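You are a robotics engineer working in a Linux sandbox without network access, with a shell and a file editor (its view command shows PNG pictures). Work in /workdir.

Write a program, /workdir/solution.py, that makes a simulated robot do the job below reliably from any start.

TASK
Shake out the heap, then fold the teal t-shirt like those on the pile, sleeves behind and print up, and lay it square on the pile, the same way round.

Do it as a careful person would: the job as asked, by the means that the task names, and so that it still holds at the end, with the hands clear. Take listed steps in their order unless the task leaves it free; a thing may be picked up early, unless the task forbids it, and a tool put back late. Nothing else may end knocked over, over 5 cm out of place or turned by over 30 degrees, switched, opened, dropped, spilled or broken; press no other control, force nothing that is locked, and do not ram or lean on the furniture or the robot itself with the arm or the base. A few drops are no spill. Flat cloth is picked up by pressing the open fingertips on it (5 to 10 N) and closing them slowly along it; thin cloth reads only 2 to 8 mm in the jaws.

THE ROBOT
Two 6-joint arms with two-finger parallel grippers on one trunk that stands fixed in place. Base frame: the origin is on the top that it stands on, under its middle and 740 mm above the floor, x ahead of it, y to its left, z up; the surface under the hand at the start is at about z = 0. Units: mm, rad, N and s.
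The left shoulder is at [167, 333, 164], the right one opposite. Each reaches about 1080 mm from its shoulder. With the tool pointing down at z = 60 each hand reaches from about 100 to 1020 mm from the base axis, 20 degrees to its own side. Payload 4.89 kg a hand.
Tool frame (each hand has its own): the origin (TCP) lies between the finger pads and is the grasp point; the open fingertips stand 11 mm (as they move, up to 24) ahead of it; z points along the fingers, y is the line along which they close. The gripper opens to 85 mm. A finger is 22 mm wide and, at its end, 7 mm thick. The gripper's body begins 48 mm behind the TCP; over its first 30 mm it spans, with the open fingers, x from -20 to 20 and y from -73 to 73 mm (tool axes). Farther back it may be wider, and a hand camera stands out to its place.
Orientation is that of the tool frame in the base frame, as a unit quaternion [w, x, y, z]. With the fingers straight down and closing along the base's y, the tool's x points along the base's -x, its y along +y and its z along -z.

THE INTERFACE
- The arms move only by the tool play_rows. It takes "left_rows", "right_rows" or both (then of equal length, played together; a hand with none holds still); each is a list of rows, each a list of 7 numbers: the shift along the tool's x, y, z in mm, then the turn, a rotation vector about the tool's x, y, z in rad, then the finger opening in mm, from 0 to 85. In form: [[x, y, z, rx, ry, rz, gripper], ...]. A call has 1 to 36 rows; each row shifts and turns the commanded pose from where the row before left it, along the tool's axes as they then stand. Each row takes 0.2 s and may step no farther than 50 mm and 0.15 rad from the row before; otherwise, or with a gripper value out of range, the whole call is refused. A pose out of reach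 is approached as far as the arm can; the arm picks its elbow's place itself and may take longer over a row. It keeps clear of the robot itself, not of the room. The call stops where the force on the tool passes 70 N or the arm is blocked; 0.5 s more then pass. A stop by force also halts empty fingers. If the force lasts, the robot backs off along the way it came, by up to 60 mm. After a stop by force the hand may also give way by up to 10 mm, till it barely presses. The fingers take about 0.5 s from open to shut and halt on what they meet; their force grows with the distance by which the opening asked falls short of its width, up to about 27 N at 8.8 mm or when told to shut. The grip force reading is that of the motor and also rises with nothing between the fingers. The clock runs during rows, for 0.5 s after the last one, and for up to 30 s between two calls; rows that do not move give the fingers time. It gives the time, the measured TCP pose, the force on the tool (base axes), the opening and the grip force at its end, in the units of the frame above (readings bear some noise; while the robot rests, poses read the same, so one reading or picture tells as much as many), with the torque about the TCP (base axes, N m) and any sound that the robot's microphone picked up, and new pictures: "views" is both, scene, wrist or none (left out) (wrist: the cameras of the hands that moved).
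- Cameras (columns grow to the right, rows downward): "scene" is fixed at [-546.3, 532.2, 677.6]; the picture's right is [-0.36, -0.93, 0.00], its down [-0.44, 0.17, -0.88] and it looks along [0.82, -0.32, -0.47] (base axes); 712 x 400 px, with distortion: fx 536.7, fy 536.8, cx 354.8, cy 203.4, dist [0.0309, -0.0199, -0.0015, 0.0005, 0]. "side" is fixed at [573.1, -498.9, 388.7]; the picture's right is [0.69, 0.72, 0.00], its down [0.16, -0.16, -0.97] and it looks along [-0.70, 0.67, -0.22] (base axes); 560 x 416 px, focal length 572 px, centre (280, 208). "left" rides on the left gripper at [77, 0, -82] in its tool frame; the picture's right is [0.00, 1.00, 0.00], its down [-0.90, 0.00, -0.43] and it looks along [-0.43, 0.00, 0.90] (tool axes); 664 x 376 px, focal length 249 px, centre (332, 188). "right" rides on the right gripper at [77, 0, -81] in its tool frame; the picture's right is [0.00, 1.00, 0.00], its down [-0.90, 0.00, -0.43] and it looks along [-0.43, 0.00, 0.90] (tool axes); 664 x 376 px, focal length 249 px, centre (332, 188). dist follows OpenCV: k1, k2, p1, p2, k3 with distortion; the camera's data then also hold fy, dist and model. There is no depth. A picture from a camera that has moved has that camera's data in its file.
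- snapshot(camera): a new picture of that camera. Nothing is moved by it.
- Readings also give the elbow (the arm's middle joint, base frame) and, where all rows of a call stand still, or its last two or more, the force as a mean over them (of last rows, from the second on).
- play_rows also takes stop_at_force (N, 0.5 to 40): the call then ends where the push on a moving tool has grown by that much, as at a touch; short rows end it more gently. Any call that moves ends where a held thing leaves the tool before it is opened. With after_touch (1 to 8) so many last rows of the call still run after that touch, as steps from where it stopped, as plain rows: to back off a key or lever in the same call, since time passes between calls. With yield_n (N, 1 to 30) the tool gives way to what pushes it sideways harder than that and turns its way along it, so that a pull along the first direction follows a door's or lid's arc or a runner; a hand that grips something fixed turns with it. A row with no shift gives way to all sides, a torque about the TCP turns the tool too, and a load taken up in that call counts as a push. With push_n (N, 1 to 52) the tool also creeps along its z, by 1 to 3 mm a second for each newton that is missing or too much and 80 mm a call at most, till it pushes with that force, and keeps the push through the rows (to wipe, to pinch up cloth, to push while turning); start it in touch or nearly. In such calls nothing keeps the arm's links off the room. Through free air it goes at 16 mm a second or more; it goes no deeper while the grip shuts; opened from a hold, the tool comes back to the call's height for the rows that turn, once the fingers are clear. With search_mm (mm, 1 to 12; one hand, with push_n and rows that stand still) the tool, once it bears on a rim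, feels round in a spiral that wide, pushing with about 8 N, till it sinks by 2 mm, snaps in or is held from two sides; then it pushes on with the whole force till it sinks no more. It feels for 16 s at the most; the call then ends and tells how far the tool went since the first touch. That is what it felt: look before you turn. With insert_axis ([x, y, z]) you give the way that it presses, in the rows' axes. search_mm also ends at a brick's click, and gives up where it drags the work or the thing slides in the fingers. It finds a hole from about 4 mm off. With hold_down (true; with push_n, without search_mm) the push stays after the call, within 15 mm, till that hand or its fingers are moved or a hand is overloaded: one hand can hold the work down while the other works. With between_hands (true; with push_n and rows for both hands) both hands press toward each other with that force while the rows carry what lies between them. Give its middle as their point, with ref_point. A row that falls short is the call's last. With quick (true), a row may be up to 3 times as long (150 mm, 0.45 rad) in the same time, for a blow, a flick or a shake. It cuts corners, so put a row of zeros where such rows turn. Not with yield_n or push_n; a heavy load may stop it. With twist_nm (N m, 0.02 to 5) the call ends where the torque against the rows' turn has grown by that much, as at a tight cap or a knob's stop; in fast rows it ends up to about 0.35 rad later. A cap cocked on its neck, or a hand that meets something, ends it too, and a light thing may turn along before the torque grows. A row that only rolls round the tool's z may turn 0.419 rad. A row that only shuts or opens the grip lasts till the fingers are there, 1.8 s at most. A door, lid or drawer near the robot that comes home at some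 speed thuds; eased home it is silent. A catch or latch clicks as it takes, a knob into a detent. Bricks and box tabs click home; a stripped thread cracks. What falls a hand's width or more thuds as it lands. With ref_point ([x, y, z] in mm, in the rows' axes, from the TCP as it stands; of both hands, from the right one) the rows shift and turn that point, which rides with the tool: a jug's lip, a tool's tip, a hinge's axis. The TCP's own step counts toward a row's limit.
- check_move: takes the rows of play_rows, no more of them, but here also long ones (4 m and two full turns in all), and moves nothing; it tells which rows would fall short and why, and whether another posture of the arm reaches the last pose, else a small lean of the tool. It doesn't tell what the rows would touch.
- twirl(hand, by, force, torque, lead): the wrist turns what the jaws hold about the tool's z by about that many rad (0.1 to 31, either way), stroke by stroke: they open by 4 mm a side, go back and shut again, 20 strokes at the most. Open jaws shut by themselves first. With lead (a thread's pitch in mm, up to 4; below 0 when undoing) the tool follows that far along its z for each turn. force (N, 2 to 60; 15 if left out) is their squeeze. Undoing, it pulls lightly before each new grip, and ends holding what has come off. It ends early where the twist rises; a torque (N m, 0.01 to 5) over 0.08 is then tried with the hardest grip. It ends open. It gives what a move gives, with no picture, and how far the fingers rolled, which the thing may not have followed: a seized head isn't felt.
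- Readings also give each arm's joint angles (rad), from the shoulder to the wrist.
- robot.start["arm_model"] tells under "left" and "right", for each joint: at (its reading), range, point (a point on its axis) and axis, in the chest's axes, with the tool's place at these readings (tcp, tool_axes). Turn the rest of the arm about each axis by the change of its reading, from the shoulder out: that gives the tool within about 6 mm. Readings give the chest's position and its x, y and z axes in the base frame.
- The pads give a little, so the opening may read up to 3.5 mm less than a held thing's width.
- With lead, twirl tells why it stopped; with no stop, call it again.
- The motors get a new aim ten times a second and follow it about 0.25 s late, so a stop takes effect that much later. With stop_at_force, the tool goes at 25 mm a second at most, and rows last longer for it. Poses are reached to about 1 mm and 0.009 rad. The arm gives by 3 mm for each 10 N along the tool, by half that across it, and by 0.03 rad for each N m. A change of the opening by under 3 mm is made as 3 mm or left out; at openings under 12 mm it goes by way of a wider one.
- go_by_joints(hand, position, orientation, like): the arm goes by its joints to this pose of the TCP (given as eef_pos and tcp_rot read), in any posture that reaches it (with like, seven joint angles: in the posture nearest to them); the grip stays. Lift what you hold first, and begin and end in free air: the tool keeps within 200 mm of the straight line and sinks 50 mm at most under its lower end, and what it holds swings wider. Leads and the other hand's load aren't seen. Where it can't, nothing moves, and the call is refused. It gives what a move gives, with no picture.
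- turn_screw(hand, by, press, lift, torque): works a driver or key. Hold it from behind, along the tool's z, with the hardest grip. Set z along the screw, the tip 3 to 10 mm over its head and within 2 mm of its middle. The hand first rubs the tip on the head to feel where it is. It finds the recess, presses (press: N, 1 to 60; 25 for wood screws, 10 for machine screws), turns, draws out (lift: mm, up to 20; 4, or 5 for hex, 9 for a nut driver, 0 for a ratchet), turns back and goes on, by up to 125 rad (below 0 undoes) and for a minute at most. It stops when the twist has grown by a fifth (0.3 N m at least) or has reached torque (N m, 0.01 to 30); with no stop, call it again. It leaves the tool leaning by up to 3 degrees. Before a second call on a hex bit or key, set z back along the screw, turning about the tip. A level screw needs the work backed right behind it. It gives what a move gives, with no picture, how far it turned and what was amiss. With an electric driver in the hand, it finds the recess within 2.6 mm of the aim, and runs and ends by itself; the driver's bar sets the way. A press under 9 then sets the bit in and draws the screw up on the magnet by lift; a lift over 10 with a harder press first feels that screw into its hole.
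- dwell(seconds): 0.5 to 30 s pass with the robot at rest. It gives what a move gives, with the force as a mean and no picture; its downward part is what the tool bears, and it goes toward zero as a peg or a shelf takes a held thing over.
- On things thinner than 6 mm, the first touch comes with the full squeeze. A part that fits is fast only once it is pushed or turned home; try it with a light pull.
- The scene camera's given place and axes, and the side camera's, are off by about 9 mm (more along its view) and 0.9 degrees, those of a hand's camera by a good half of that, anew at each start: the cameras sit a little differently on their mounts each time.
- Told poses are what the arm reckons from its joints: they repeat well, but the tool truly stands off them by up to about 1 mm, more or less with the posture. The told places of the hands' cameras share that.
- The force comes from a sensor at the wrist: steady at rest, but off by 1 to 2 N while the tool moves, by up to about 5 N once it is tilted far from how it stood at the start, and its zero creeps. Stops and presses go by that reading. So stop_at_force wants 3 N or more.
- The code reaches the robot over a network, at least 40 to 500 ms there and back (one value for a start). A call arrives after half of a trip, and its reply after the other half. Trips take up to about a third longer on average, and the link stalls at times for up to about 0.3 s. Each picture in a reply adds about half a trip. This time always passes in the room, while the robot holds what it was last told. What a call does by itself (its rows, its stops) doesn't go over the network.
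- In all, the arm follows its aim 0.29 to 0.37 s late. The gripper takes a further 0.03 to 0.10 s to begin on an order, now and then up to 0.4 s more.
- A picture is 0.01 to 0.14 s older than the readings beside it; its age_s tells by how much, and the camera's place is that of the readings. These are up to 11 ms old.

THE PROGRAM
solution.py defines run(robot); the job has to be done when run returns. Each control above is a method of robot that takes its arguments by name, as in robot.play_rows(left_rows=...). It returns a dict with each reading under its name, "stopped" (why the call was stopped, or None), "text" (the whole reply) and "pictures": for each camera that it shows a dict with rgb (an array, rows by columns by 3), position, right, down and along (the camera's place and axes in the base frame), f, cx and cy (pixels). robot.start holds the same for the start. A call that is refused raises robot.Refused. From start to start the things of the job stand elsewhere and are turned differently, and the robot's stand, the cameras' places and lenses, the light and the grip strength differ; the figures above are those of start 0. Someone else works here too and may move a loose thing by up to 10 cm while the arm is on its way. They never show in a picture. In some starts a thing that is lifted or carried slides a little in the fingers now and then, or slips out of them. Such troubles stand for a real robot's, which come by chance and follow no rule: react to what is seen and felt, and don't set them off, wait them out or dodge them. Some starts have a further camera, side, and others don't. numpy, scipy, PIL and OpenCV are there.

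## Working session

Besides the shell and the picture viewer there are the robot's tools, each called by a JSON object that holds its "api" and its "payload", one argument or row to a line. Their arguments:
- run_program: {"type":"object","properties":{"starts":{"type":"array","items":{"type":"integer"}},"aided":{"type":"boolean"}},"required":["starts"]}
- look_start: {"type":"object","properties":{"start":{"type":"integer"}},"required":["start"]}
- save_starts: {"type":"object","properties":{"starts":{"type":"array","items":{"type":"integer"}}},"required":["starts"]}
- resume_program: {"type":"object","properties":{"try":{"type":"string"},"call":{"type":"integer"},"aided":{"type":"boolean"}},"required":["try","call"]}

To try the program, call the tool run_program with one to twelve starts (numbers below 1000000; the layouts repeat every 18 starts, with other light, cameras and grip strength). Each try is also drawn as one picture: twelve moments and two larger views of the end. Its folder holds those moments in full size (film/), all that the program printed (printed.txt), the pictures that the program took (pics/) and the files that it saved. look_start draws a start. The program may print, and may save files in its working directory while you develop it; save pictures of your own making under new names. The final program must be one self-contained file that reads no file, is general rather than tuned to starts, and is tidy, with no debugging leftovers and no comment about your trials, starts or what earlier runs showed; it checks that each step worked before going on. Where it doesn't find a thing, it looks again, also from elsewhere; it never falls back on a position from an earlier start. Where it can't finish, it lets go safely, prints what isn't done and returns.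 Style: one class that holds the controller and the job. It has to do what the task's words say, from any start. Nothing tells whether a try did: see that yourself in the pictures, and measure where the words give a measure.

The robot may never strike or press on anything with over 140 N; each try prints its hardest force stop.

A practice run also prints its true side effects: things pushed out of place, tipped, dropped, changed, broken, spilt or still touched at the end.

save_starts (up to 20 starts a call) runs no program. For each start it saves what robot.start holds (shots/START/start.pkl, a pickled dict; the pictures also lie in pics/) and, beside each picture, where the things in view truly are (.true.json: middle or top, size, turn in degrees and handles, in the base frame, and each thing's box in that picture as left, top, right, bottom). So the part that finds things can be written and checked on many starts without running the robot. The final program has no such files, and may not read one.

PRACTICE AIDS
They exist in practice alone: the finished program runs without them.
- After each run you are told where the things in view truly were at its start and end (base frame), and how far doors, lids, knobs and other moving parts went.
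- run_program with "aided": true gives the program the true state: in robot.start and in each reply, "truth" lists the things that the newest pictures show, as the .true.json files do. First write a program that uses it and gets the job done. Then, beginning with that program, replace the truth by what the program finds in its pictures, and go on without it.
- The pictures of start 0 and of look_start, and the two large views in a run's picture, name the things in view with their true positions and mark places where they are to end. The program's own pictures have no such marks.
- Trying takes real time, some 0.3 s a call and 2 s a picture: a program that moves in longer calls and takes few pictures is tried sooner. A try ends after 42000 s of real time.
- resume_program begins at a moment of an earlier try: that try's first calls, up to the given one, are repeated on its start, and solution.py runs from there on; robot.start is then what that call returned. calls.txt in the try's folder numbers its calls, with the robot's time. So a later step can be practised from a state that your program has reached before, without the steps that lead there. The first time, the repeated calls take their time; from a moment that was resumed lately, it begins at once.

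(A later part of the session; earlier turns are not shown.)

{"api": "run_program", "payload": {
  "starts": [126,129,131,132,133,134,135,136,137,139,142,143],
  "aided": true
}}

```text
start 126: the program ran to its end; ended at 806 s after 444 calls; force stops 0; side effects: none; picture: runs/034_start126/film.png
truly, at the start (base frame, mm): teal t-shirt middle [126.0, 90.0, 35.0], its own corners (two of the hem, then the upper outer ends) [[207.0, 85.0, 2.0], [131.0, 67.0, 1.0], [109.0, 188.0, 1.0], [187.0, 17.0, 3.0]], the middle of its top edge [35.0, 143.0, 2.0], 17% lying open; washing tub middle [311.0, 527.0, 30.0], turned 12.0 degrees; folded teal t-shirt middle [381.0, -218.0, 52.0], turned -70.0 degrees; boxed spool middle [355.0, 907.0, 315.0], turned 0.0 degrees; boxed spool middle [440.0, 900.0, 315.0], turned 0.0 degrees; folded teal t-shirt middle [392.0, -216.0, 31.0], turned -69.0 degrees; boxed spool middle [270.0, 904.0, 315.0], turned 0.0 degrees; folded teal t-shirt middle [384.0, -211.0, 10.0], turned -72.0 degrees; boxed spool middle [185.0, 904.0, 315.0], turned 0.0 degrees; boxed spool middle [100.0, 896.0, 315.0], turned 0.0 degrees; boxed spool middle [610.0, 903.0, 315.0], turned 0.0 degrees
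truly, at the end (base frame, mm): teal t-shirt middle [386.0, -216.0, 75.0], its own corners (two of the hem, then the upper outer ends) [[482.0, -140.0, 66.0], [522.0, -238.0, 69.0], [362.0, -204.0, 76.0], [369.0, -182.0, 72.0]], the middle of its top edge [490.0, -164.0, 68.0], 27% lying open; folded teal t-shirt middle [381.0, -218.0, 52.0], turned -70.0 degrees; folded teal t-shirt middle [392.0, -216.0, 31.0], turned -69.0 degrees; washing tub middle [311.0, 527.0, 30.0], turned 12.0 degrees; folded teal t-shirt middle [385.0, -211.0, 10.0], turned -72.0 degrees
None shake open cuffs diag cuffs unfold cuffs unfold diag cuffs unfold cuffs diag cuffs unfold cuffs unfold diag cuffs cuffs cuffs diag cuffs unfold cuffs unfold fold fold half pile taut taut

start 129: the program ran to its end; ended at 373 s after 180 calls; force stops 0; side effects: none; picture: runs/034_start129/film.png
truly, at the start (base frame, mm): teal t-shirt middle [144.0, 160.0, 35.0], its own corners (two of the hem, then the upper outer ends) [[63.0, 165.0, 2.0], [139.0, 183.0, 1.0], [161.0, 62.0, 1.0], [83.0, 233.0, 3.0]], the middle of its top edge [235.0, 107.0, 2.0], 17% lying open; washing tub middle [334.0, 582.0, 30.0], turned 0.0 degrees; boxed spool middle [440.0, 950.0, 315.0], turned 0.0 degrees; boxed spool middle [355.0, 958.0, 315.0], turned 0.0 degrees; boxed spool middle [270.0, 954.0, 315.0], turned 0.0 degrees; folded teal t-shirt middle [323.0, -231.0, 52.0], turned -117.0 degrees; folded teal t-shirt middle [330.0, -234.0, 31.0], turned -116.0 degrees; folded teal t-shirt middle [327.0, -225.0, 10.0], turned -119.0 degrees; boxed spool middle [610.0, 953.0, 315.0], turned 0.0 degrees
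truly, at the end (base frame, mm): teal t-shirt middle [327.0, -233.0, 74.0], its own corners (two of the hem, then the upper outer ends) [[466.0, -225.0, 74.0], [415.0, -341.0, 68.0], [378.0, -224.0, 68.0], [353.0, -278.0, 74.0]], the middle of its top edge [429.0, -284.0, 72.0], 28% lying open; folded teal t-shirt middle [323.0, -231.0, 52.0], turned -117.0 degrees; folded teal t-shirt middle [330.0, -234.0, 31.0], turned -116.0 degrees; washing tub middle [334.0, 582.0, 30.0], turned 0.0 degrees; folded teal t-shirt middle [327.0, -225.0, 10.0], turned -119.0 degrees
None shake open cuffs diag cuffs cuffs unfold fold fold half pile

start 131: the program ran to its end; ended at 295 s after 174 calls; force stops 0; side effects: none; picture: runs/034_start131/film.png
truly, at the start (base frame, mm): teal t-shirt middle [176.0, 40.0, 35.0], its own corners (two of the hem, then the upper outer ends) [[257.0, 35.0, 2.0], [181.0, 17.0, 1.0], [159.0, 138.0, 1.0], [237.0, -33.0, 3.0]], the middle of its top edge [85.0, 93.0, 2.0], 17% lying open; boxed spool middle [660.0, 853.0, 315.0], turned 0.0 degrees; folded teal t-shirt middle [372.0, -346.0, 52.0], turned -90.0 degrees; washing tub middle [337.0, 472.0, 30.0], turned 9.0 degrees; boxed spool middle [490.0, 850.0, 315.0], turned 0.0 degrees; folded teal t-shirt middle [384.0, -346.0, 31.0], turned -89.0 degrees; folded teal t-shirt middle [375.0, -343.0, 10.0], turned -91.0 degrees
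truly, at the end (base frame, mm): teal t-shirt middle [377.0, -345.0, 74.0], its own corners (two of the hem, then the upper outer ends) [[482.0, -295.0, 67.0], [496.0, -410.0, 66.0], [413.0, -300.0, 73.0], [368.0, -348.0, 71.0]], the middle of its top edge [499.0, -341.0, 59.0], 27% lying open; folded teal t-shirt middle [378.0, -346.0, 52.0], turned -90.0 degrees; folded teal t-shirt middle [390.0, -346.0, 31.0], turned -88.0 degrees; folded teal t-shirt middle [381.0, -343.0, 10.0], turned -91.0 degrees; washing tub middle [337.0, 472.0, 30.0], turned 9.0 degrees; boxed spool middle [490.0, 850.0, 315.0], turned 0.0 degrees; boxed spool middle [405.0, 858.0, 315.0], turned 0.0 degrees; boxed spool middle [320.0, 854.0, 315.0], turned 0.0 degrees
None shake open diag cuffs unfold cuffs unfold fold fold half pile taut taut

start 132: the program ran to its end; ended at 310 s after 181 calls; force stops 0; side effects: none; picture: runs/034_start132/film.png
truly, at the start (base frame, mm): teal t-shirt middle [176.0, 40.0, 35.0], its own corners (two of the hem, then the upper outer ends) [[257.0, 35.0, 2.0], [181.0, 17.0, 1.0], [159.0, 138.0, 1.0], [237.0, -33.0, 3.0]], the middle of its top edge [85.0, 93.0, 2.0], 17% lying open; washing tub middle [416.0, 493.0, 30.0], turned 9.0 degrees; folded teal t-shirt middle [315.0, -322.0, 52.0], turned -94.0 degrees; folded teal t-shirt middle [324.0, -327.0, 31.0], turned -93.0 degrees; folded teal t-shirt middle [318.0, -323.0, 10.0], turned -96.0 degrees
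truly, at the end (base frame, mm): teal t-shirt middle [314.0, -325.0, 73.0], its own corners (two of the hem, then the upper outer ends) [[435.0, -277.0, 70.0], [424.0, -412.0, 69.0], [362.0, -299.0, 67.0], [344.0, -361.0, 72.0]], the middle of its top edge [433.0, -332.0, 64.0], 28% lying open; folded teal t-shirt middle [315.0, -322.0, 52.0], turned -94.0 degrees; folded teal t-shirt middle [324.0, -327.0, 31.0], turned -93.0 degrees; washing tub middle [416.0, 493.0, 30.0], turned 9.0 degrees; folded teal t-shirt middle [318.0, -323.0, 10.0], turned -96.0 degrees; boxed spool middle [490.0, 850.0, 315.0], turned 0.0 degrees; boxed spool middle [405.0, 858.0, 315.0], turned 0.0 degrees; boxed spool middle [320.0, 854.0, 315.0], turned 0.0 degrees
None shake open diag cuffs unfold cuffs unfold fold fold half pile taut taut

start 133: the program ran to its end; ended at 495 s after 295 calls; force stops 0; side effects: none; picture: runs/034_start133/film.png
truly, at the start (base frame, mm): teal t-shirt middle [176.0, 140.0, 35.0], its own corners (two of the hem, then the upper outer ends) [[257.0, 135.0, 2.0], [181.0, 117.0, 1.0], [160.0, 238.0, 1.0], [237.0, 67.0, 3.0]], the middle of its top edge [85.0, 193.0, 2.0], 17% lying open; washing tub middle [411.0, 600.0, 30.0], turned -5.0 degrees; boxed spool middle [490.0, 950.0, 315.0], turned 0.0 degrees; boxed spool middle [235.0, 954.0, 315.0], turned 0.0 degrees; boxed spool middle [150.0, 946.0, 315.0], turned 0.0 degrees
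truly, at the end (base frame, mm): teal t-shirt middle [255.0, -251.0, 73.0], its own corners (two of the hem, then the upper outer ends) [[337.0, -136.0, 74.0], [369.0, -275.0, 73.0], [285.0, -222.0, 69.0], [299.0, -288.0, 75.0]], the middle of its top edge [375.0, -218.0, 63.0], 30% lying open; folded teal t-shirt middle [259.0, -248.0, 52.0], turned -73.0 degrees; folded teal t-shirt middle [271.0, -243.0, 31.0], turned -72.0 degrees; washing tub middle [411.0, 600.0, 30.0], turned -5.0 degrees; folded teal t-shirt middle [264.0, -238.0, 10.0], turned -75.0 degrees
T: a hand fell short|T: a hand fell short|None shake open diag cuffs unfold cuffs unfold fold ! ! open diag cuffs unfold cuffs unfold fold fold half pile taut taut

start 134: the program ran to its end; ended at 309 s after 173 calls; force stops 0; side effects: none; picture: runs/034_start134/film.png
truly, at the start (base frame, mm): teal t-shirt middle [194.0, 60.0, 35.0], its own corners (two of the hem, then the upper outer ends) [[113.0, 65.0, 2.0], [189.0, 83.0, 1.0], [211.0, -38.0, 1.0], [133.0, 133.0, 3.0]], the middle of its top edge [285.0, 7.0, 2.0], 17% lying open; washing tub middle [391.0, 487.0, 30.0], turned 1.0 degrees; boxed spool middle [660.0, 852.0, 315.0], turned 0.0 degrees; boxed spool middle [490.0, 850.0, 315.0], turned 0.0 degrees; folded teal t-shirt middle [331.0, -372.0, 52.0], turned -82.0 degrees; folded teal t-shirt middle [344.0, -367.0, 31.0], turned -81.0 degrees; boxed spool middle [405.0, 857.0, 315.0], turned 0.0 degrees
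truly, at the end (base frame, mm): teal t-shirt middle [325.0, -374.0, 75.0], its own corners (two of the hem, then the upper outer ends) [[421.0, -302.0, 70.0], [416.0, -421.0, 73.0], [354.0, -319.0, 73.0], [373.0, -414.0, 85.0]], the middle of its top edge [451.0, -351.0, 61.0], 28% lying open; folded teal t-shirt middle [331.0, -372.0, 52.0], turned -82.0 degrees; folded teal t-shirt middle [344.0, -367.0, 31.0], turned -81.0 degrees; washing tub middle [391.0, 487.0, 30.0], turned 1.0 degrees; folded teal t-shirt middle [337.0, -363.0, 10.0], turned -84.0 degrees; boxed spool middle [490.0, 850.0, 315.0], turned 0.0 degrees; boxed spool middle [405.0, 857.0, 315.0], turned 0.0 degrees; boxed spool middle [320.0, 853.0, 315.0], turned 0.0 degrees
T: stopped in row 4 (left h|None ! shake open open cuffs unfold cuffs unfold fold fold half pile

start 135: the program ran to its end; ended at 310 s after 181 calls; force stops 0; side effects: none; picture: runs/034_start135/film.png
truly, at the start (base frame, mm): teal t-shirt middle [176.0, 40.0, 35.0], its own corners (two of the hem, then the upper outer ends) [[257.0, 35.0, 2.0], [181.0, 17.0, 1.0], [159.0, 138.0, 1.0], [237.0, -33.0, 3.0]], the middle of its top edge [85.0, 93.0, 2.0], 17% lying open; washing tub middle [397.0, 485.0, 30.0], turned -2.0 degrees; folded teal t-shirt middle [307.0, -354.0, 52.0], turned -78.0 degrees; folded teal t-shirt middle [319.0, -348.0, 31.0], turned -77.0 degrees
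truly, at the end (base frame, mm): teal t-shirt middle [300.0, -359.0, 74.0], its own corners (two of the hem, then the upper outer ends) [[383.0, -265.0, 71.0], [414.0, -398.0, 68.0], [335.0, -327.0, 76.0], [344.0, -388.0, 74.0]], the middle of its top edge [420.0, -319.0, 64.0], 29% lying open; folded teal t-shirt middle [306.0, -354.0, 52.0], turned -78.0 degrees; folded teal t-shirt middle [319.0, -348.0, 31.0], turned -77.0 degrees; washing tub middle [397.0, 485.0, 30.0], turned -2.0 degrees; folded teal t-shirt middle [312.0, -344.0, 10.0], turned -80.0 degrees; boxed spool middle [490.0, 850.0, 315.0], turned 0.0 degrees; boxed spool middle [405.0, 858.0, 315.0], turned 0.0 degrees; boxed spool middle [320.0, 854.0, 315.0], turned 0.0 degrees
None shake open diag cuffs unfold cuffs unfold fold fold half pile taut taut

start 136: the program ran to its end; ended at 342 s after 186 calls; force stops 0; side effects: none; picture: runs/034_start136/film.png
truly, at the start (base frame, mm): teal t-shirt middle [176.0, -10.0, 35.0], its own corners (two of the hem, then the upper outer ends) [[257.0, -15.0, 2.0], [181.0, -33.0, 1.0], [159.0, 88.0, 1.0], [237.0, -83.0, 3.0]], the middle of its top edge [85.0, 43.0, 2.0], 17% lying open; folded teal t-shirt middle [298.0, -344.0, 52.0], turned -114.0 degrees; folded teal t-shirt middle [305.0, -349.0, 31.0], turned -113.0 degrees; folded teal t-shirt middle [302.0, -339.0, 10.0], turned -115.0 degrees
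truly, at the end (base frame, mm): teal t-shirt middle [295.0, -350.0, 76.0], its own corners (two of the hem, then the upper outer ends) [[416.0, -320.0, 81.0], [351.0, -461.0, 67.0], [349.0, -375.0, 70.0], [320.0, -396.0, 90.0]], the middle of its top edge [408.0, -381.0, 63.0], 28% lying open; folded teal t-shirt middle [298.0, -344.0, 52.0], turned -114.0 degrees; boxed spool middle [490.0, 800.0, 315.0], turned 0.0 degrees; boxed spool middle [405.0, 807.0, 315.0], turned 0.0 degrees; boxed spool middle [320.0, 803.0, 315.0], turned 0.0 degrees; washing tub middle [417.0, 449.0, 30.0], turned 10.0 degrees; folded teal t-shirt middle [305.0, -349.0, 31.0], turned -113.0 degrees; folded teal t-shirt middle [302.0, -339.0, 10.0], turned -115.0 degrees; boxed spool middle [235.0, 804.0, 315.0], turned 0.0 degrees; boxed spool middle [660.0, 802.0, 315.0], turned 0.0 degrees
None shake open cuffs diag cuffs unfold cuffs unfold fold fold half pile

start 137: the program ran to its end; ended at 310 s after 169 calls; force stops 0; side effects: none; picture: runs/034_start137/film.png
truly, at the start (base frame, mm): teal t-shirt middle [176.0, 140.0, 35.0], its own corners (two of the hem, then the upper outer ends) [[257.0, 135.0, 2.0], [181.0, 117.0, 1.0], [159.0, 238.0, 1.0], [237.0, 67.0, 3.0]], the middle of its top edge [85.0, 193.0, 2.0], 17% lying open; washing tub middle [409.0, 612.0, 30.0], turned 0.0 degrees; boxed spool middle [490.0, 950.0, 315.0], turned 0.0 degrees; boxed spool middle [405.0, 958.0, 315.0], turned 0.0 degrees; boxed spool middle [660.0, 953.0, 315.0], turned 0.0 degrees; boxed spool middle [320.0, 954.0, 315.0], turned 0.0 degrees
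truly, at the end (base frame, mm): teal t-shirt middle [290.0, -272.0, 77.0], its own corners (two of the hem, then the upper outer ends) [[383.0, -194.0, 74.0], [369.0, -321.0, 71.0], [337.0, -238.0, 83.0], [322.0, -311.0, 84.0]], the middle of its top edge [409.0, -263.0, 62.0], 27% lying open; folded teal t-shirt middle [290.0, -273.0, 52.0], turned -90.0 degrees; folded teal t-shirt middle [302.0, -273.0, 31.0], turned -89.0 degrees; folded teal t-shirt middle [293.0, -270.0, 10.0], turned -91.0 degrees; washing tub middle [409.0, 612.0, 30.0], turned 0.0 degrees
None shake open diag cuffs unfold cuffs unfold fold fold half pile

start 139: the program ran to its end; ended at 388 s after 187 calls; force stops 0; side effects: none; picture: runs/034_start139/film.png
truly, at the start (base frame, mm): teal t-shirt middle [194.0, 60.0, 35.0], its own corners (two of the hem, then the upper outer ends) [[113.0, 65.0, 2.0], [189.0, 83.0, 1.0], [211.0, -38.0, 1.0], [133.0, 133.0, 3.0]], the middle of its top edge [285.0, 7.0, 2.0], 17% lying open; washing tub middle [381.0, 520.0, 30.0], turned -4.0 degrees
truly, at the end (base frame, mm): teal t-shirt middle [312.0, -375.0, 73.0], its own corners (two of the hem, then the upper outer ends) [[409.0, -313.0, 73.0], [412.0, -421.0, 69.0], [338.0, -331.0, 71.0], [352.0, -430.0, 76.0]], the middle of its top edge [438.0, -370.0, 56.0], 27% lying open; folded teal t-shirt middle [312.0, -374.0, 52.0], turned -88.0 degrees; folded teal t-shirt middle [326.0, -372.0, 31.0], turned -87.0 degrees; washing tub middle [381.0, 520.0, 30.0], turned -4.0 degrees; folded teal t-shirt middle [317.0, -369.0, 10.0], turned -90.0 degrees; boxed spool middle [490.0, 850.0, 315.0], turned 0.0 degrees; boxed spool middle [405.0, 857.0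, 315.0], turned 0.0 degrees; boxed spool middle [320.0, 853.0, 315.0], turned 0.0 degrees
None shake open open diag cuffs cuffs cuffs unfold fold fold half pile taut taut

start 142: the program ran to its end; ended at 420 s after 247 calls; force stops 0; side effects: none; picture: runs/034_start142/film.png
truly, at the start (base frame, mm): teal t-shirt middle [194.0, 60.0, 35.0], its own corners (two of the hem, then the upper outer ends) [[113.0, 65.0, 2.0], [189.0, 83.0, 1.0], [211.0, -38.0, 1.0], [133.0, 133.0, 3.0]], the middle of its top edge [285.0, 7.0, 2.0], 17% lying open; washing tub middle [362.0, 497.0, 30.0], turned 14.0 degrees; boxed spool middle [490.0, 850.0, 315.0], turned 0.0 degrees; boxed spool middle [660.0, 853.0, 315.0], turned 0.0 degrees; boxed spool middle [405.0, 858.0, 315.0], turned 0.0 degrees
truly, at the end (base frame, mm): teal t-shirt middle [311.0, -285.0, 74.0], its own corners (two of the hem, then the upper outer ends) [[420.0, -205.0, 70.0], [427.0, -331.0, 67.0], [345.0, -239.0, 70.0], [344.0, -309.0, 72.0]], the middle of its top edge [428.0, -264.0, 63.0], 27% lying open; folded teal t-shirt middle [313.0, -284.0, 52.0], turned -81.0 degrees; folded teal t-shirt middle [325.0, -278.0, 31.0], turned -80.0 degrees; washing tub middle [362.0, 497.0, 30.0], turned 14.0 degrees; folded teal t-shirt middle [319.0, -274.0, 10.0], turned -82.0 degrees; boxed spool middle [490.0, 850.0, 315.0], turned 0.0 degrees; boxed spool middle [405.0, 858.0, 315.0], turned 0.0 degrees; boxed spool middle [320.0, 854.0, 315.0], turned 0.0 degrees
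None shake open cuffs diag cuffs unfold cuffs unfold cuffs unfold cuffs unfold fold fold half pile taut taut

start 143: the program ran to its end; ended at 621 s after 359 calls; force stops 0; side effects: none; picture: runs/034_start143/film.png
truly, at the start (base frame, mm): teal t-shirt middle [194.0, 160.0, 35.0], its own corners (two of the hem, then the upper outer ends) [[113.0, 165.0, 2.0], [189.0, 183.0, 1.0], [211.0, 62.0, 1.0], [133.0, 233.0, 3.0]], the middle of its top edge [285.0, 107.0, 2.0], 17% lying open; washing tub middle [402.0, 587.0, 30.0], turned -17.0 degrees; boxed spool middle [490.0, 950.0, 315.0], turned 0.0 degrees; boxed spool middle [405.0, 957.0, 315.0], turned 0.0 degrees
truly, at the end (base frame, mm): teal t-shirt middle [264.0, -257.0, 74.0], its own corners (two of the hem, then the upper outer ends) [[361.0, -181.0, 66.0], [373.0, -290.0, 67.0], [297.0, -224.0, 77.0], [316.0, -298.0, 78.0]], the middle of its top edge [386.0, -223.0, 60.0], 28% lying open; folded teal t-shirt middle [267.0, -257.0, 52.0], turned -80.0 degrees; folded teal t-shirt middle [279.0, -251.0, 31.0], turned -79.0 degrees; washing tub middle [402.0, 587.0, 30.0], turned -17.0 degrees; folded teal t-shirt middle [273.0, -247.0, 10.0], turned -82.0 degrees
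T: stopped in row 4 (left h|None shake open open diag cuffs diag cuffs unfold cuffs ! unfold cuffs unfold diag cuffs diag cuffs unfold cuffs unfold fold fold half pile taut taut
```

```bash
cd /workdir; for s in 126 129 131 132 133 134 135 136 137 139 142 143; do echo == $s; grep -E '^(TROUBLE|END|>> draw_taut|block)' runs/034_start$s/log.txt | cut -c1-260; grep -E '^placing' runs/034_start$s/log.txt | awk '$3>8'; done; cat dev/ends.py
```

```text
== 126
block 233.3 201.8 1.0 [[-13.1, 32.9], [-13.1, -32.6], [163.8, 20.4], [139.3, 47.6]] [12.6, 12.8] 40.0
block 233.3 201.8 1.0 [[-13.1, 32.9], [-13.1, -32.6], [163.8, 20.4], [139.3, 47.6]] [12.6, 12.8] 40.0
>> draw_taut
>> draw_taut
END a top 98.0 corners [[-97.9, -100.3], [111.1, -104.6], [110.5, 99.8], [-103.1, 97.2]] [88.0, 61.0, 80.0, 80.0] hem [[119.1, 41.4], [123.5, -64.4]] neck [118.5, 16.1] 68.0
placing rise 25.1 printed 1.02 fill 0.99 ext [-109.0, 116.0, -102.0, 109.0] mark [-64.6, 9.5] turn 0.4
placing rise 25.1 printed 1.02 fill 0.98 ext [-102.0, 122.0, -102.0, 108.0] mark [-54.6, 9.4] turn 2.5
== 129
block 234.2 202.8 1.0 [[4.3, 29.7], [4.2, -65.8], [99.7, 37.6], [97.5, -23.1]] [25.7, -4.1] 38.0
block 234.2 202.8 1.0 [[4.3, 29.7], [4.2, -65.8], [99.7, 37.6], [97.5, -23.1]] [25.7, -4.1] 38.0
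END a top 98.0 corners [[118.5, -105.1], [111.4, 112.7], [-110.5, 97.9], [-102.9, -98.4]] [56.0, 69.0, 77.0, 70.0] hem [[123.0, 71.6], [129.2, -55.0]] neck [116.3, 2.2] 72.0
placing rise 24.9 printed 1.13 fill 0.99 ext [-108.0, 127.0, -103.0, 113.0] mark [-59.2, -2.0] turn 2.1
== 131
block 233.2 204.1 1.0 [[-6.9, 37.1], [-5.2, -36.7], [92.1, 51.3], [148.0, 4.1]] [17.2, 3.7] 34.0
block 233.2 204.1 1.0 [[-6.9, 37.1], [-5.2, -36.7], [92.1, 51.3], [148.0, 4.1]] [17.2, 3.7] 34.0
>> draw_taut
>> draw_taut
END a top 95.0 corners [[-102.0, -103.0], [120.0, -95.0], [118.0, 99.0], [-107.0, 96.0]] [81.0, 78.0, 72.0, 87.0] hem [[107.0, 52.0], [121.0, -63.0]] neck [124.0, 6.0] 59.0
placing rise 24.9 printed 1.10 fill 0.98 ext [-117.0, 116.0, -103.0, 107.0] mark [-61.3, -3.4] turn 0.0
placing rise 24.8 printed 1.11 fill 0.96 ext [-107.0, 129.0, -101.0, 107.0] mark [-46.8, -1.9] turn 2.1
== 132
block 231.5 202.3 1.0 [[-15.3, 24.7], [-7.7, -35.2], [92.9, 29.6], [105.0, -28.1]] [17.8, -3.4] 39.0
block 231.5 202.3 1.0 [[-15.3, 24.7], [-7.7, -35.2], [92.9, 29.6], [105.0, -28.1]] [17.8, -3.4] 39.0
>> draw_taut
>> draw_taut
END a top 97.0 corners [[106.9, -109.5], [105.3, 92.8], [-108.5, 99.4], [-107.1, -99.9]] [74.0, 64.0, 83.0, 87.0] hem [[114.7, 54.3], [112.2, -81.2]] neck [116.2, -0.7] 64.0
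placing rise 21.6 printed 1.09 fill 0.96 ext [-119.0, 115.0, -110.0, 105.0] mark [-62.1, -0.1] turn 3.6
placing rise 22.5 printed 1.11 fill 0.95 ext [-116.0, 120.0, -109.0, 103.0] mark [-54.1, 0.4] turn 2.8
== 133
TROUBLE a hand fell short
TROUBLE a hand fell short
block 232.6 208.6 1.0 [[-7.5, 32.3], [-4.6, -46.9], [89.0, 36.1], [118.8, -40.7]] [12.7, 1.0] 39.0
block 232.6 208.6 1.0 [[-7.5, 32.3], [-4.6, -46.9], [89.0, 36.1], [118.8, -40.7]] [12.7, 1.0] 39.0
>> draw_taut
>> draw_taut
END a top 100.0 corners [[-110.6, -91.9], [103.8, -111.9], [89.3, 126.5], [-106.2, 102.1]] [81.0, 70.0, 62.0, 84.0] hem [[105.3, 86.1], [95.6, -56.2]] neck [117.9, -3.4] 63.0
placing rise 24.3 printed 1.00 fill 0.97 ext [-127.0, 112.0, -110.0, 117.0] mark [-57.0, 5.3] turn 1.6
placing rise 22.6 printed 1.03 fill 0.97 ext [-123.0, 119.0, -112.0, 116.0] mark [-46.5, 4.8] turn -2.1
== 134
TROUBLE stopped in row 4 (left hand): the held thing left the tool; the commanded pose is now the measured one
block 235.8 191.9 1.0 [[-1.1, 33.5], [-1.0, -31.5], [100.9, 51.6], [114.0, -40.4]] [8.9, 6.5] 37.0
block 235.8 191.9 1.0 [[-1.1, 33.5], [-1.0, -31.5], [100.9, 51.6], [114.0, -40.4]] [8.9, 6.5] 37.0
END a top 96.0 corners [[-116.4, -92.5], [116.8, -88.0], [111.5, 98.8], [-114.4, 96.3]] [79.0, 67.0, 68.0, 75.0] hem [[98.3, 58.3], [75.8, -58.6]] neck [120.7, 5.4] 61.0
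placing rise 26.5 printed 1.07 fill 0.99 ext [-123.0, 124.0, -97.0, 106.0] mark [-53.6, 2.4] turn 0.1
== 135
block 237.1 204.9 1.0 [[-2.9, 28.2], [18.8, -50.3], [87.1, 42.1], [109.2, -41.7]] [14.3, 4.3] 37.0
block 237.1 204.9 1.0 [[-2.9, 28.2], [18.8, -50.3], [87.1, 42.1], [109.2, -41.7]] [14.3, 4.3] 37.0
>> draw_taut
>> draw_taut
END a top 97.0 corners [[-114.1, -99.2], [106.0, -99.9], [101.2, 109.1], [-113.0, 99.3]] [78.0, 77.0, 77.0, 78.0] hem [[93.0, 72.0], [94.4, -64.6]] neck [117.4, 11.2] 64.0
placing rise 22.7 printed 1.05 fill 0.98 ext [-132.0, 113.0, -108.0, 113.0] mark [-60.1, 4.2] turn 1.5
placing rise 22.1 printed 1.07 fill 0.98 ext [-125.0, 121.0, -109.0, 111.0] mark [-47.5, 3.6] turn 2.7
== 136
block 230.3 205.8 1.0 [[-7.3, 37.5], [18.4, -60.9], [89.9, 31.3], [105.2, -15.2]] [15.3, 4.3] 41.0
block 230.3 205.8 1.0 [[-7.3, 37.5], [18.4, -60.9], [89.9, 31.3], [105.2, -15.2]] [15.3, 4.3] 41.0
END a top 100.0 corners [[115.9, -96.8], [93.1, 114.5], [-107.1, 91.1], [-100.5, -105.4]] [65.0, 77.0, 92.0, 81.0] hem [[97.8, 70.8], [94.2, -84.4]] neck [114.7, 11.6] 63.0
placing rise 27.9 printed 1.05 fill 0.98 ext [-112.0, 119.0, -116.0, 110.0] mark [-44.2, 0.7] turn 4.3
== 137
block 230.0 204.1 1.0 [[-8.6, 37.9], [3.8, -25.0], [79.5, 41.3], [109.1, -28.4]] [6.9, 2.7] 36.0
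block 230.0 204.1 1.0 [[-8.6, 37.9], [3.8, -25.0], [79.5, 41.3], [109.1, -28.4]] [6.9, 2.7] 36.0
END a top 101.0 corners [[-104.1, -96.7], [110.8, -100.7], [113.3, 92.3], [-110.6, 96.4]] [90.0, 76.0, 64.0, 86.0] hem [[92.1, 77.7], [75.8, -49.0]] neck [116.8, 8.3] 62.0
placing rise 22.5 printed 1.07 fill 0.99 ext [-115.0, 119.0, -100.0, 107.0] mark [-44.4, 4.2] turn 0.0
== 139
block 233.0 195.9 1.0 [[1.4, 33.5], [3.5, -30.5], [98.4, 49.6], [111.5, -47.4]] [11.4, 4.5] 40.0
block 233.0 195.9 1.0 [[1.4, 33.5], [3.5, -30.5], [98.4, 49.6], [111.5, -47.4]] [11.4, 4.5] 40.0
>> draw_taut
>> draw_taut
END a top 95.0 corners [[-109.5, -102.4], [114.9, -88.4], [110.1, 101.8], [-113.2, 93.7]] [82.0, 75.0, 60.0, 78.0] hem [[96.2, 60.1], [96.8, -48.0]] neck [123.9, 2.4] 56.0
placing rise 24.7 printed 1.04 fill 1.00 ext [-124.0, 116.0, -99.0, 101.0] mark [-57.3, 1.0] turn -0.2
placing rise 24.2 printed 1.06 fill 1.00 ext [-117.0, 124.0, -100.0, 102.0] mark [-44.0, 1.4] turn -0.0
== 142
block 232.1 200.4 1.0 [[-7.5, 27.4], [1.2, -32.6], [90.0, 39.1], [113.0, -21.8]] [17.3, -2.6] 37.0
block 232.1 200.4 1.0 [[-7.5, 27.4], [1.2, -32.6], [90.0, 39.1], [113.0, -21.8]] [17.3, -2.6] 37.0
>> draw_taut
>> draw_taut
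END a top 94.0 corners [[-111.2, -95.7], [105.5, -98.4], [111.5, 96.4], [-108.5, 97.6]] [83.0, 72.0, 67.0, 83.0] hem [[116.6, 61.1], [102.2, -64.3]] neck [114.5, 1.5] 63.0
placing rise 22.8 printed 1.03 fill 0.97 ext [-119.0, 116.0, -104.0, 107.0] mark [-58.3, 2.3] turn 0.7
placing rise 21.8 printed 1.08 fill 0.97 ext [-119.0, 120.0, -103.0, 105.0] mark [-51.6, 2.4] turn 0.6
== 143
TROUBLE stopped in row 4 (left hand): the held thing left the tool; the commanded pose is now the measured one
block 233.3 196.7 1.0 [[-11.5, 25.5], [-3.7, -40.5], [97.3, 37.9], [95.2, -43.5]] [7.4, 0.4] 39.0
block 233.3 196.7 1.0 [[-11.5, 25.5], [-3.7, -40.5], [97.3, 37.9], [95.2, -43.5]] [7.4, 0.4] 39.0
>> draw_taut
>> draw_taut
END a top 96.0 corners [[-103.1, -94.7], [117.1, -97.7], [96.8, 112.5], [-112.7, 90.1]] [81.0, 65.0, 67.0, 77.0] hem [[107.4, 59.7], [99.5, -49.7]] neck [124.4, 13.8] 60.0
placing rise 21.9 printed 1.05 fill 0.95 ext [-121.0, 120.0, -102.0, 109.0] mark [-63.4, 9.1] turn 2.4
placing rise 22.0 printed 1.06 fill 0.92 ext [-117.0, 128.0, -102.0, 108.0] mark [-52.8, 7.3] turn 4.6
"""usage: ends.py 021:12,13 ... ; plan views (z=78) of the last 'end' dump in the pile's frame + left camera's oblique view"""
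import sys,glob,pickle,numpy as np,cv2
sys.path.insert(0,'/workdir/dev'); import looks
ims=[]
for a in sys.argv[1:]:
    r,_,ss=a.partition(':')
    for dd in ([f'/workdir/runs/{r}_start{s}' for s in ss.split(',')] if ss else sorted(glob.glob(f'/workdir/runs/{r}_start*'),key=lambda d:int(d.split('start')[1]))):
        for f in sorted(glob.glob(dd+'/look*.pkl'))[::-1]:
            d=pickle.load(open(f,'rb'))
            if d['label']!='end': continue
            p=d['self']['pile']; c=d['pics'][-1]; res=0.8; g=np.arange(150,-150,-res); U,V=np.meshgrid(g,g,indexing='ij'); ac=np.array([-p.axis[1],p.axis[0]])
            P=np.dstack([p.centre+U[...,None]*p.axis+V[...,None]*ac,74+0*U]); D=P-c['position']; dep=D@c['along']
            im=cv2.remap(c['rgb'],(c['cx']+c['f']*(D@c['right'])/dep-.5).astype('f4'),(c['cy']+c['f']*(D@c['down'])/dep-.5).astype('f4'),cv2.INTER_CUBIC)
            im=(255*(im/np.percentile(im,97)*0.85).clip(0,1)**0.7).astype(np.uint8); px=lambda u,v:(int((150-v)/res),int((150-u)/res))
            cv2.rectangle(im,px(122,107.5),px(-122,-107.5),(255,255,0),1)
            for t in d.get('truth') or []:
                if t['name']=='teal t-shirt':
                    for i,q in enumerate(t['own_corners']+[t['neck']]): q=np.array(q[:2])-p.centre; cv2.circle(im,px(q@p.axis,q@ac),3,(255,0,0) if i<2 else (0,0,255),1)
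            cv2.putText(im,dd.split('/')[-1],(2,12),0,0.45,(0,0,0),1); ims.append(im); break
looks.montage(ims,4 if len(ims)>6 else 3,'/workdir/tmp/m.png')
```

```bash
cd /workdir; python3 dev/ends.py 034
```

```text
(no output)
```

View /workdir/tmp/m.png

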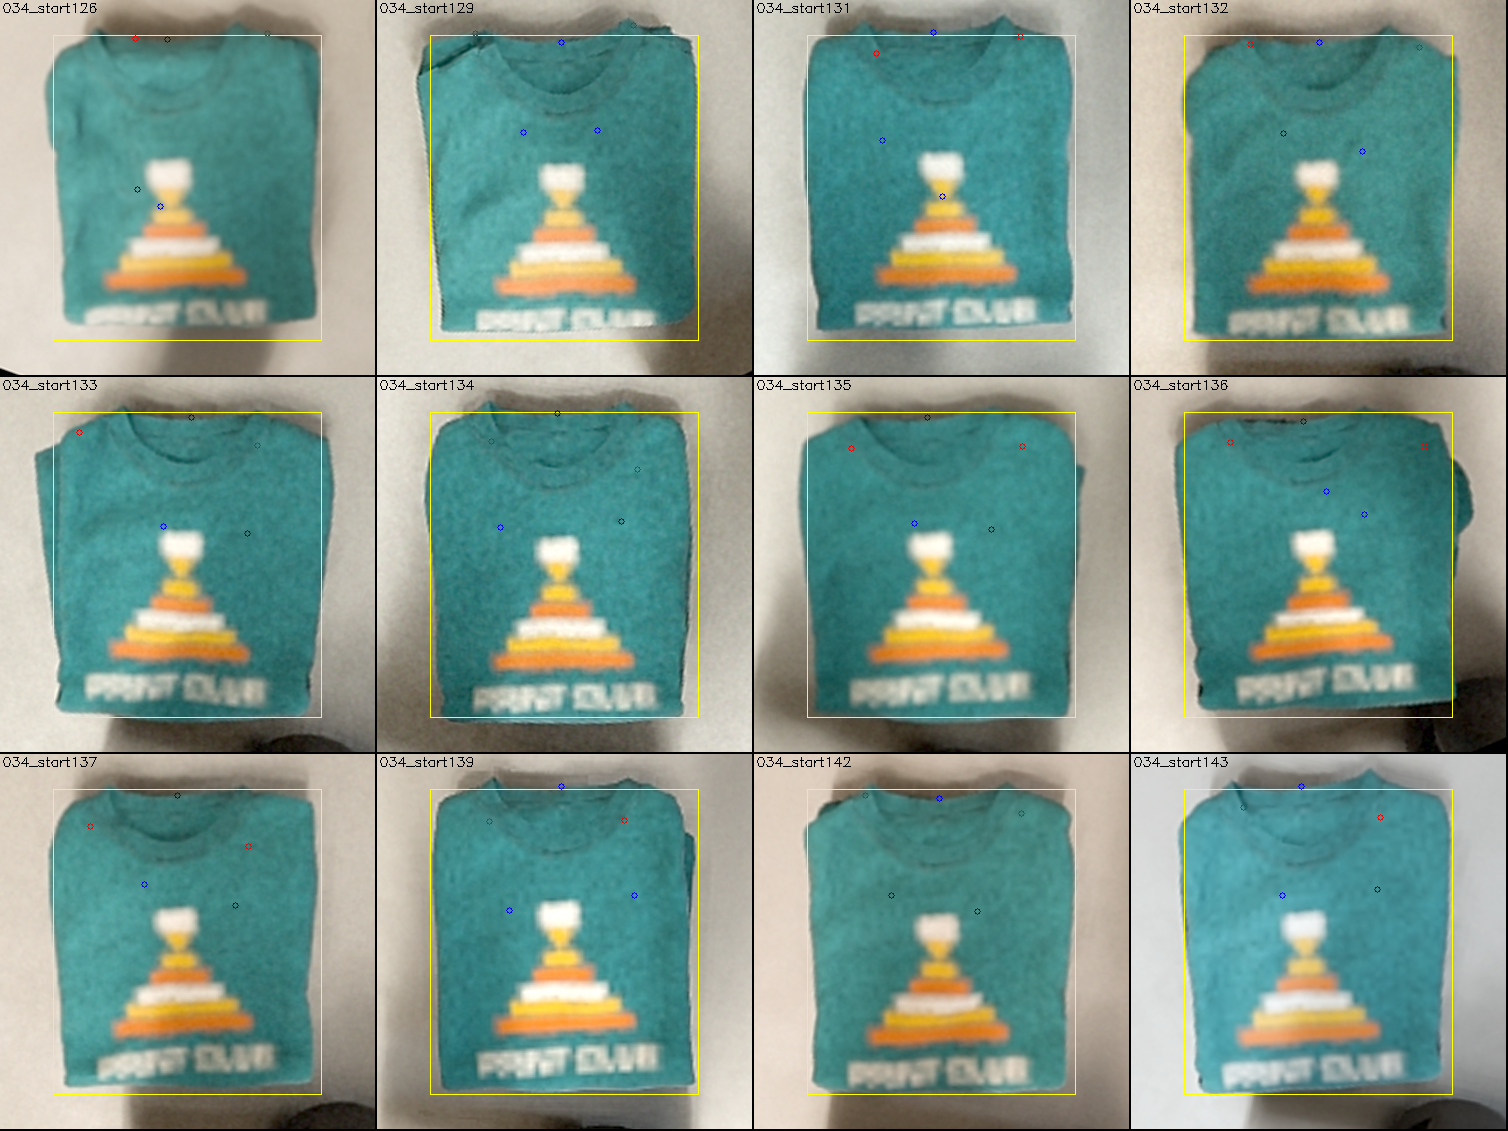

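```bash
cd /workdir; grep -nE '^(>>|dump|misfit|TROUBLE|pile|run|NOT|edges|PINCH|LEAN|block)' runs/034_start133/log.txt | cut -c1-200 | sed -n '28,200p'
```

```text
183:run 391 of 365  w0 t70 z43,80
194:dump 7 cuffs
199:misfit [] 41536.0 27356.0 0.0
201:>> unfold
204:PINCH ('left', [387, 250, 0, 62, 0, 0, 0]) ('right', [294, 73, 0, 62, 0, 0, 0])
219:dump 8 unfold
224:misfit [] 2944.0 520.0 0.0
225:misfit [] 3096.0 408.0 0.0
226:misfit [] 3096.0 408.0 0.0
227:>> fold_side
230:PINCH ('left', [386, 405, 0, -25, 0, 0, 0]) ('right', [644, 191, 0, -25, 0, 0, 0])
245:dump 9 fold
247:misfit ['left'] 2272.0 252.0 0.0
248:edges [96, 99, 98, 101, 101] [-133, -252, -173, -172, -173]
249:misfit ['left'] 2272.0 252.0 0.0
250:edges [96, 99, 98, 101, 101] [-133, -252, -173, -172, -173]
251:>> fold_side
254:PINCH ('right', [170, -8, 0, 155, 0, 0, 0]) ('left', [511, -74, 0, -25, 0, 0, 0])
263:TROUBLE a hand fell short
272:dump 10 fold!
274:misfit ['left'] 38380.0 8408.0 0.0
275:edges [96, 99, 98, 101, 101] [-104, -107, -107, -105, -102]
276:TROUBLE a hand fell short
286:dump 11 fold!!
290:>> open_further
293:PINCH ('right', [552, -25, 0, -66, 0, 0, 0]) ('left', [158, 154, 0, 32, 0, 0, 0])
308:run 517 of 470  w0 t70 z43,43
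315:dump 12 open
320:misfit [] 38956.0 4744.0 0.0
322:>> lay_by_diagonal
325:PINCH ('left', [380, 313, 0, -11, 0, 0, 0]) ('right', [709, -3, 0, -25, 0, 0, 0])
340:run 517 of 470  w0 t70 z80,43
349:dump 13 diag
354:misfit [] 62872.0 44736.0 12.0
355:>> lay_by_cuffs
358:PINCH ('left', [680, 432, 0, 76, 0, 0, 0]) ('right', [389, 64, 0, 38, 0, 0, 0])
371:run 409 of 365  w0 t70 z43,43
378:dump 14 cuffs
383:misfit [] 45228.0 28908.0 0.0
385:>> unfold
388:PINCH ('right', [561, 81, 0, 88, 0, 0, 0]) ('left', [558, 282, 0, 88, 0, 0, 0])
401:dump 15 unfold
406:misfit [] 7064.0 100.0 0.0
408:>> lay_by_cuffs
409:pile [261.2, -248.9] 16.9 228.2 200.3 60.9 wall 782.0 site [170.0, 256.0] -28.0 middle 179.1
412:PINCH ('right', [625, -60, 0, 99, 0, 0, 0]) ('left', [658, 414, 0, 81, 0, 0, 0])
425:run 391 of 365  w0 t70 z43,43
432:dump 16 cuffs
437:misfit [] 36088.0 24592.0 0.0
439:>> unfold
442:PINCH ('left', [383, 265, 0, 63, 0, 0, 0]) ('right', [292, 87, 0, 63, 0, 0, 0])
457:dump 17 unfold
462:misfit [] 3804.0 20.0 0.0
463:misfit [] 3316.0 0.0 0.0
464:misfit [] 3316.0 0.0 0.0
465:>> fold_side
468:PINCH ('left', [401, 399, 0, -27, 0, 0, 0]) ('right', [635, 192, 0, -27, 0, 0, 0])
483:dump 18 fold
485:misfit ['left'] 2348.0 24.0 0.0
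486:edges [99, 102, 102, 102, 96] [-140, -257, -166, -172, -173]
487:misfit ['left'] 2348.0 24.0 0.0
488:edges [99, 102, 102, 102, 96] [-140, -257, -166, -172, -173]
489:>> fold_side
492:PINCH ('left', [179, 1, 0, -27, 0, 0, 0]) ('right', [505, -75, 0, -27, 0, 0, 0])
507:dump 19 fold
509:misfit ['left', 'right'] 16.0 16.0 0.0
510:edges [100, 103, 104, 102, 97] [-101, -98, -98, -96, -96]
511:misfit ['left', 'right'] 16.0 16.0 0.0
512:edges [100, 103, 104, 102, 97] [-101, -98, -98, -96, -96]
513:>> fold_half
516:PINCH ('left', [608, 125, 0, -117, 0, 0, 0]) ('right', [543, -10, 0, 63, 0, 0, 0])
531:dump 20 half
533:misfit ['left', 'right', 'length'] 1904.0 1904.0 324.0
534:edges [106, 111, 113] [-106, -100, -92]
535:block 232.6 208.6 1.0 [[-7.5, 32.3], [-4.6, -46.9], [89.0, 36.1], [118.8, -40.7]] [12.7, 1.0] 39.0
539:misfit ['left', 'right', 'length'] 1904.0 1904.0 324.0
540:edges [106, 111, 113] [-106, -100, -92]
541:block 232.6 208.6 1.0 [[-7.5, 32.3], [-4.6, -46.9], [89.0, 36.1], [118.8, -40.7]] [12.7, 1.0] 39.0
542:>> put_on_pile
543:LEAN 30
546:PINCH ('left', [370, 257, 0, -117, 0, 0, 0]) ('right', [304, 112, 0, 63, 0, 0, 0])
557:run 211 of 196  w0 t45 z101,101
569:dump 21 end
570:>> draw_taut
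577:>> draw_taut
587:dump 22 end
```

```bash
cd /workdir; grep -nE '^(>>|dump|misfit|TROUBLE|pile|run|NOT|edges|PINCH|LEAN|block)' runs/034_start136/log.txt | cut -c1-200 | tail -42; cat dev/sh.py
```

```text
193:dump 7 unfold
198:misfit [] 7720.0 508.0 0.0
200:>> lay_by_cuffs
201:pile [297.9, -346.0] -22.9 230.1 202.3 59.3 wall 784.0 site [178.0, 132.0] -32.0 middle 48.0
204:PINCH ('right', [658, -194, 0, -82, 0, 0, 0]) ('left', [645, 298, 0, 79, 0, 0, 0])
217:run 391 of 365  w0 t69 z43,80
226:dump 8 cuffs
231:misfit [] 33036.0 23456.0 0.0
233:>> unfold
236:PINCH ('left', [383, 116, 0, 57, 0, 0, 0]) ('right', [279, -55, 0, 57, 0, 0, 0])
251:dump 9 unfold
256:misfit [] 6340.0 676.0 0.0
257:misfit [] 4364.0 388.0 0.0
258:misfit [] 4364.0 388.0 0.0
259:>> fold_side
262:PINCH ('left', [396, 274, 0, -42, -16, 15, 0]) ('right', [643, 28, 0, -30, 0, 0, 0])
277:dump 10 fold
279:misfit ['left'] 3472.0 512.0 0.0
280:edges [98, 98, 100, 102, 98] [-154, -261, -168, -167, -168]
281:misfit ['left'] 3472.0 512.0 0.0
282:edges [98, 98, 100, 102, 98] [-154, -261, -168, -167, -168]
283:>> fold_side
286:PINCH ('left', [169, -132, 0, -30, 0, 0, 0]) ('right', [484, -214, 0, -30, 0, 0, 0])
301:dump 11 fold
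303:misfit ['left', 'right'] 240.0 240.0 0.0
304:edges [102, 105, 103, 103, 98] [-98, -98, -102, -99, -93]
305:misfit ['left', 'right'] 240.0 240.0 0.0
306:edges [102, 105, 103, 103, 98] [-98, -98, -102, -99, -93]
307:>> fold_half
310:PINCH ('left', [608, -32, 0, -120, 0, 0, 0]) ('right', [528, -159, 0, 60, 0, 0, 0])
325:dump 12 half
327:misfit ['left', 'right', 'length'] 1460.0 1460.0 80.0
328:edges [104, 110, 107] [-100, -99, -99]
329:block 230.3 205.8 1.0 [[-7.3, 37.5], [18.4, -60.9], [89.9, 31.3], [105.2, -15.2]] [15.3, 4.3] 41.0
333:misfit ['left', 'right', 'length'] 1460.0 1460.0 80.0
334:edges [104, 110, 107] [-100, -99, -99]
335:block 230.3 205.8 1.0 [[-7.3, 37.5], [18.4, -60.9], [89.9, 31.3], [105.2, -15.2]] [15.3, 4.3] 41.0
336:>> put_on_pile
337:LEAN 30
340:PINCH ('left', [377, 109, 0, -120, 0, 0, 0]) ('right', [297, -29, 0, 60, 0, 0, 0])
351:run 208 of 193  w0 t44 z99,99
363:dump 13 end
"""usage: sh.py 023:74:8,9 ... ; shoulder region in the site's frame"""
import sys,glob,pickle,numpy as np,cv2,os
sys.path.insert(0,'/workdir/dev'); import looks
ims=[]; res=float(os.environ.get('RES',1.5)); U1=int(os.environ.get('U1',290))
for a in sys.argv[1:]:
    r,s,ks=a.split(':')
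    for k in ks.split(','):
        d=pickle.load(open(f'/workdir/runs/{r}_start{s}/look{int(k):02d}.pkl','rb')); S=d['self']['site']; ac=np.array([-S.down[1],S.down[0]])
        U,V=np.meshgrid(np.arange(-50,U1,res),np.arange(-300,300,res),indexing='ij'); P=np.dstack([S.top+U[...,None]*S.down+V[...,None]*ac,3+0*U])
        best=np.full(U.shape,1e9); out=np.zeros(U.shape+(3,),'f4')
        for c in d['pics']:
            D=P-c['position']; dep=np.maximum(D@c['along'],1); u=D@c['right']/dep; v=D@c['down']/dep; col=c['cx']+c['f']*u-.5; row=c['cy']+c['f']*v-.5; H,W=c['rgb'].shape[:2]
            ok=(col>0)&(col<W-1)&(row>0)&(row<H-1)&((v<0.13)|((np.abs(u)<0.27)&(v<0.62))|(v<0.13+0.62*(np.abs(u)-0.62)))
            im=cv2.remap(c['rgb'].astype('f4'),col.astype('f4'),row.astype('f4'),cv2.INTER_CUBIC); t=ok&(im[...,1]>1.5*im[...,0])
            if t.sum()<50: continue
            im=im/np.median(im[t][:,1])*150; cost=np.where(ok,np.linalg.norm(D,axis=-1),1e8); m=cost<best; out[m]=im[m]; best=np.minimum(best,cost)
        im=((out-60)*1.5).clip(0,255).astype(np.uint8); px=lambda p:(int(((np.array(p[:2])-S.top)@ac+300)/res),int(((np.array(p[:2])-S.top)@S.down+50)/res))
        for t in d.get('truth') or []:
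            if t['name']=='teal t-shirt': cv2.circle(im,px(t['neck']),3,(255,0,255),1)
        for p in d.get('marks',[]): cv2.drawMarker(im,px(p),(255,255,0),cv2.MARKER_CROSS,7)
        for l in d.get('lines',[]): cv2.polylines(im,[np.array([px(p) for p in l])],True,(255,0,0),1)
        cv2.putText(im,f"{s}:{k} {d['label']}",(2,12),0,.45,(0,0,0),1); ims.append(im)
looks.montage(ims,int(os.environ.get('COLS',4)),'/workdir/tmp/m.png')
```

```bash
cd /workdir; sed -n '252,272p' runs/034_start133/log.txt | cut -c1-330; U1=520 RES=1.6 COLS=4 python3 dev/sh.py 034:133:9,10,19,20 034:136:9,10,11,12
```

```text
#128 t=228.9 w=2488  l:[339.9,368.1,490.3,0.1,-24.1,-0.1] F[0.4,-0.1,-0.7] M[0.01,0.06,-0.04] g25.9 r:[340.2,-11,490.9,0,-23.9,0.0] F[-1.1,0.1,-0.6] M[-0.01,-0.09,-0.01] g26.5
   T [[609,75,12],[521,-104,3],[140,-24,4],[242,148,22]] [177,245,2] 0.7 23.0
PINCH ('right', [170, -8, 0, 155, 0, 0, 0]) ('left', [511, -74, 0, -25, 0, 0, 0])
#131 t=231.8 w=2490  l:[505.8,-87,23,-24.8,0.7,1.6] F[-0.4,0.3,0.3] M[-0.08,-0.07,0.02] g32.1 r:[161.3,-23.3,22.9,155.2,0.7,1.4] F[0,0.2,-0.7] M[-0.01,0,0.0] g33.2
   T [[609,75,12],[521,-104,3],[140,-24,4],[242,148,22]] [177,245,2] 0.7 23.0
#132 t=233.4 w=2509  l:[504.7,-88.9,0.8,-24.8,0.9,1.6] F[-0.3,1.3,2.8] M[-0.07,-0.05,0.03] g32.1 r:[162.6,-21.7,1.1,155.2,0.7,1.5] F[-0.4,-0.5,2.1] M[0.04,-0.03,0.02] g33.2
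   T [[609,75,12],[520,-105,3],[139,-23,3],[242,148,22]] [177,245,2] 0.7 23.0
#133 t=235.7 w=2551  l:[510.8,-75.4,2,-24.8,2.7,5.2] F[-0.2,-0.6,4.1] M[-0.08,-0.12,-0.02] g2.4 r:[168.5,-9.8,1.5,155.4,2.4,5.7] F[-0.8,-1.1,8.9] M[0.08,0.17,0.04] g2.4
   T [[607,72,12],[525,-82,2],[149,-8,11],[242,148,22]] [177,245,2] 0.7 23.0
#134 t=238.7 w=2605  l:[554.1,19.5,17.1,-25,-7.9,-21.8] F[0.1,-0.1,0.7] M[0.03,-0.04,-0.09] g2.4 r:[274.9,218.2,34.8,147.3,-9.8,-9.4] F[-1.8,0,-0.3] M[0.02,-0.25,0.06] g2.4 right hand out of reach, approached as far as the arm can: row 11 (row 11: the arm would meet the other arm; short by 11.0 mm and 0.035 rad)
   T [[609,73,11],[569,13,19],[257,225,46],[249,163,18]] [177,245,2] 0.5 50.0
TROUBLE a hand fell short
#135 t=240.0 w=2625  l:[554.3,19.4,31.2,-25,-7.9,-21.8] F[0.1,0.2,0.2] M[-0.04,0.01,-0.06] g40.5 r:[274.6,217.7,49,147.3,-9.7,-9.4] F[-0.5,0.1,-0.3] M[-0.02,-0.07,0.0] g40.5
   T [[609,73,11],[573,15,12],[272,235,25],[248,159,18]] [177,245,2] 0.5 25.0
#136 t=241.3 w=2626  l:[570.9,66.8,149.9,-21.7,-7.8,-20.6] F[0.3,0,-0.4] M[-0.05,0.03,-0.08] g40.5 r:[293.2,235.5,156.4,148.5,-4.7,-3.9] F[-1,0.1,-0.5] M[-0.02,-0.14,0.0] g40.5
   T [[609,73,11],[573,15,12],[272,235,25],[248,159,18]] [177,245,2] 0.5 25.0
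#138 t=244.7 w=2629  l:[449.8,318,490.4,0.1,-8.8,0.1] F[0.3,0.3,0.3] M[-0.06,0.02,0.0] g85.3 r:[451.3,38.2,488.5,0.3,-9.1,0.4] F[-0.4,-0.1,-0.7] M[0.01,-0.02,0.0] g85.3
   T [[609,73,11],[573,15,12],[272,235,25],[248,159,18]] [177,245,2] 0.5 25.0
#140 t=246.4 w=2631  l:[340.2,368.6,490.8,0,-24.2,-0.1] F[0.3,-1.1,0.0] M[0.14,-0.02,-0.07] g85.3 r:[339.8,-10.9,490.4,-0.1,-24.1,-0.1] F[-1,0.6,-0.7] M[-0.08,-0.07,0.03] g85.3
   T [[609,73,11],[573,15,12],[272,235,25],[248,159,18]] [177,245,2] 0.5 25.0
dump 10 fold!
```

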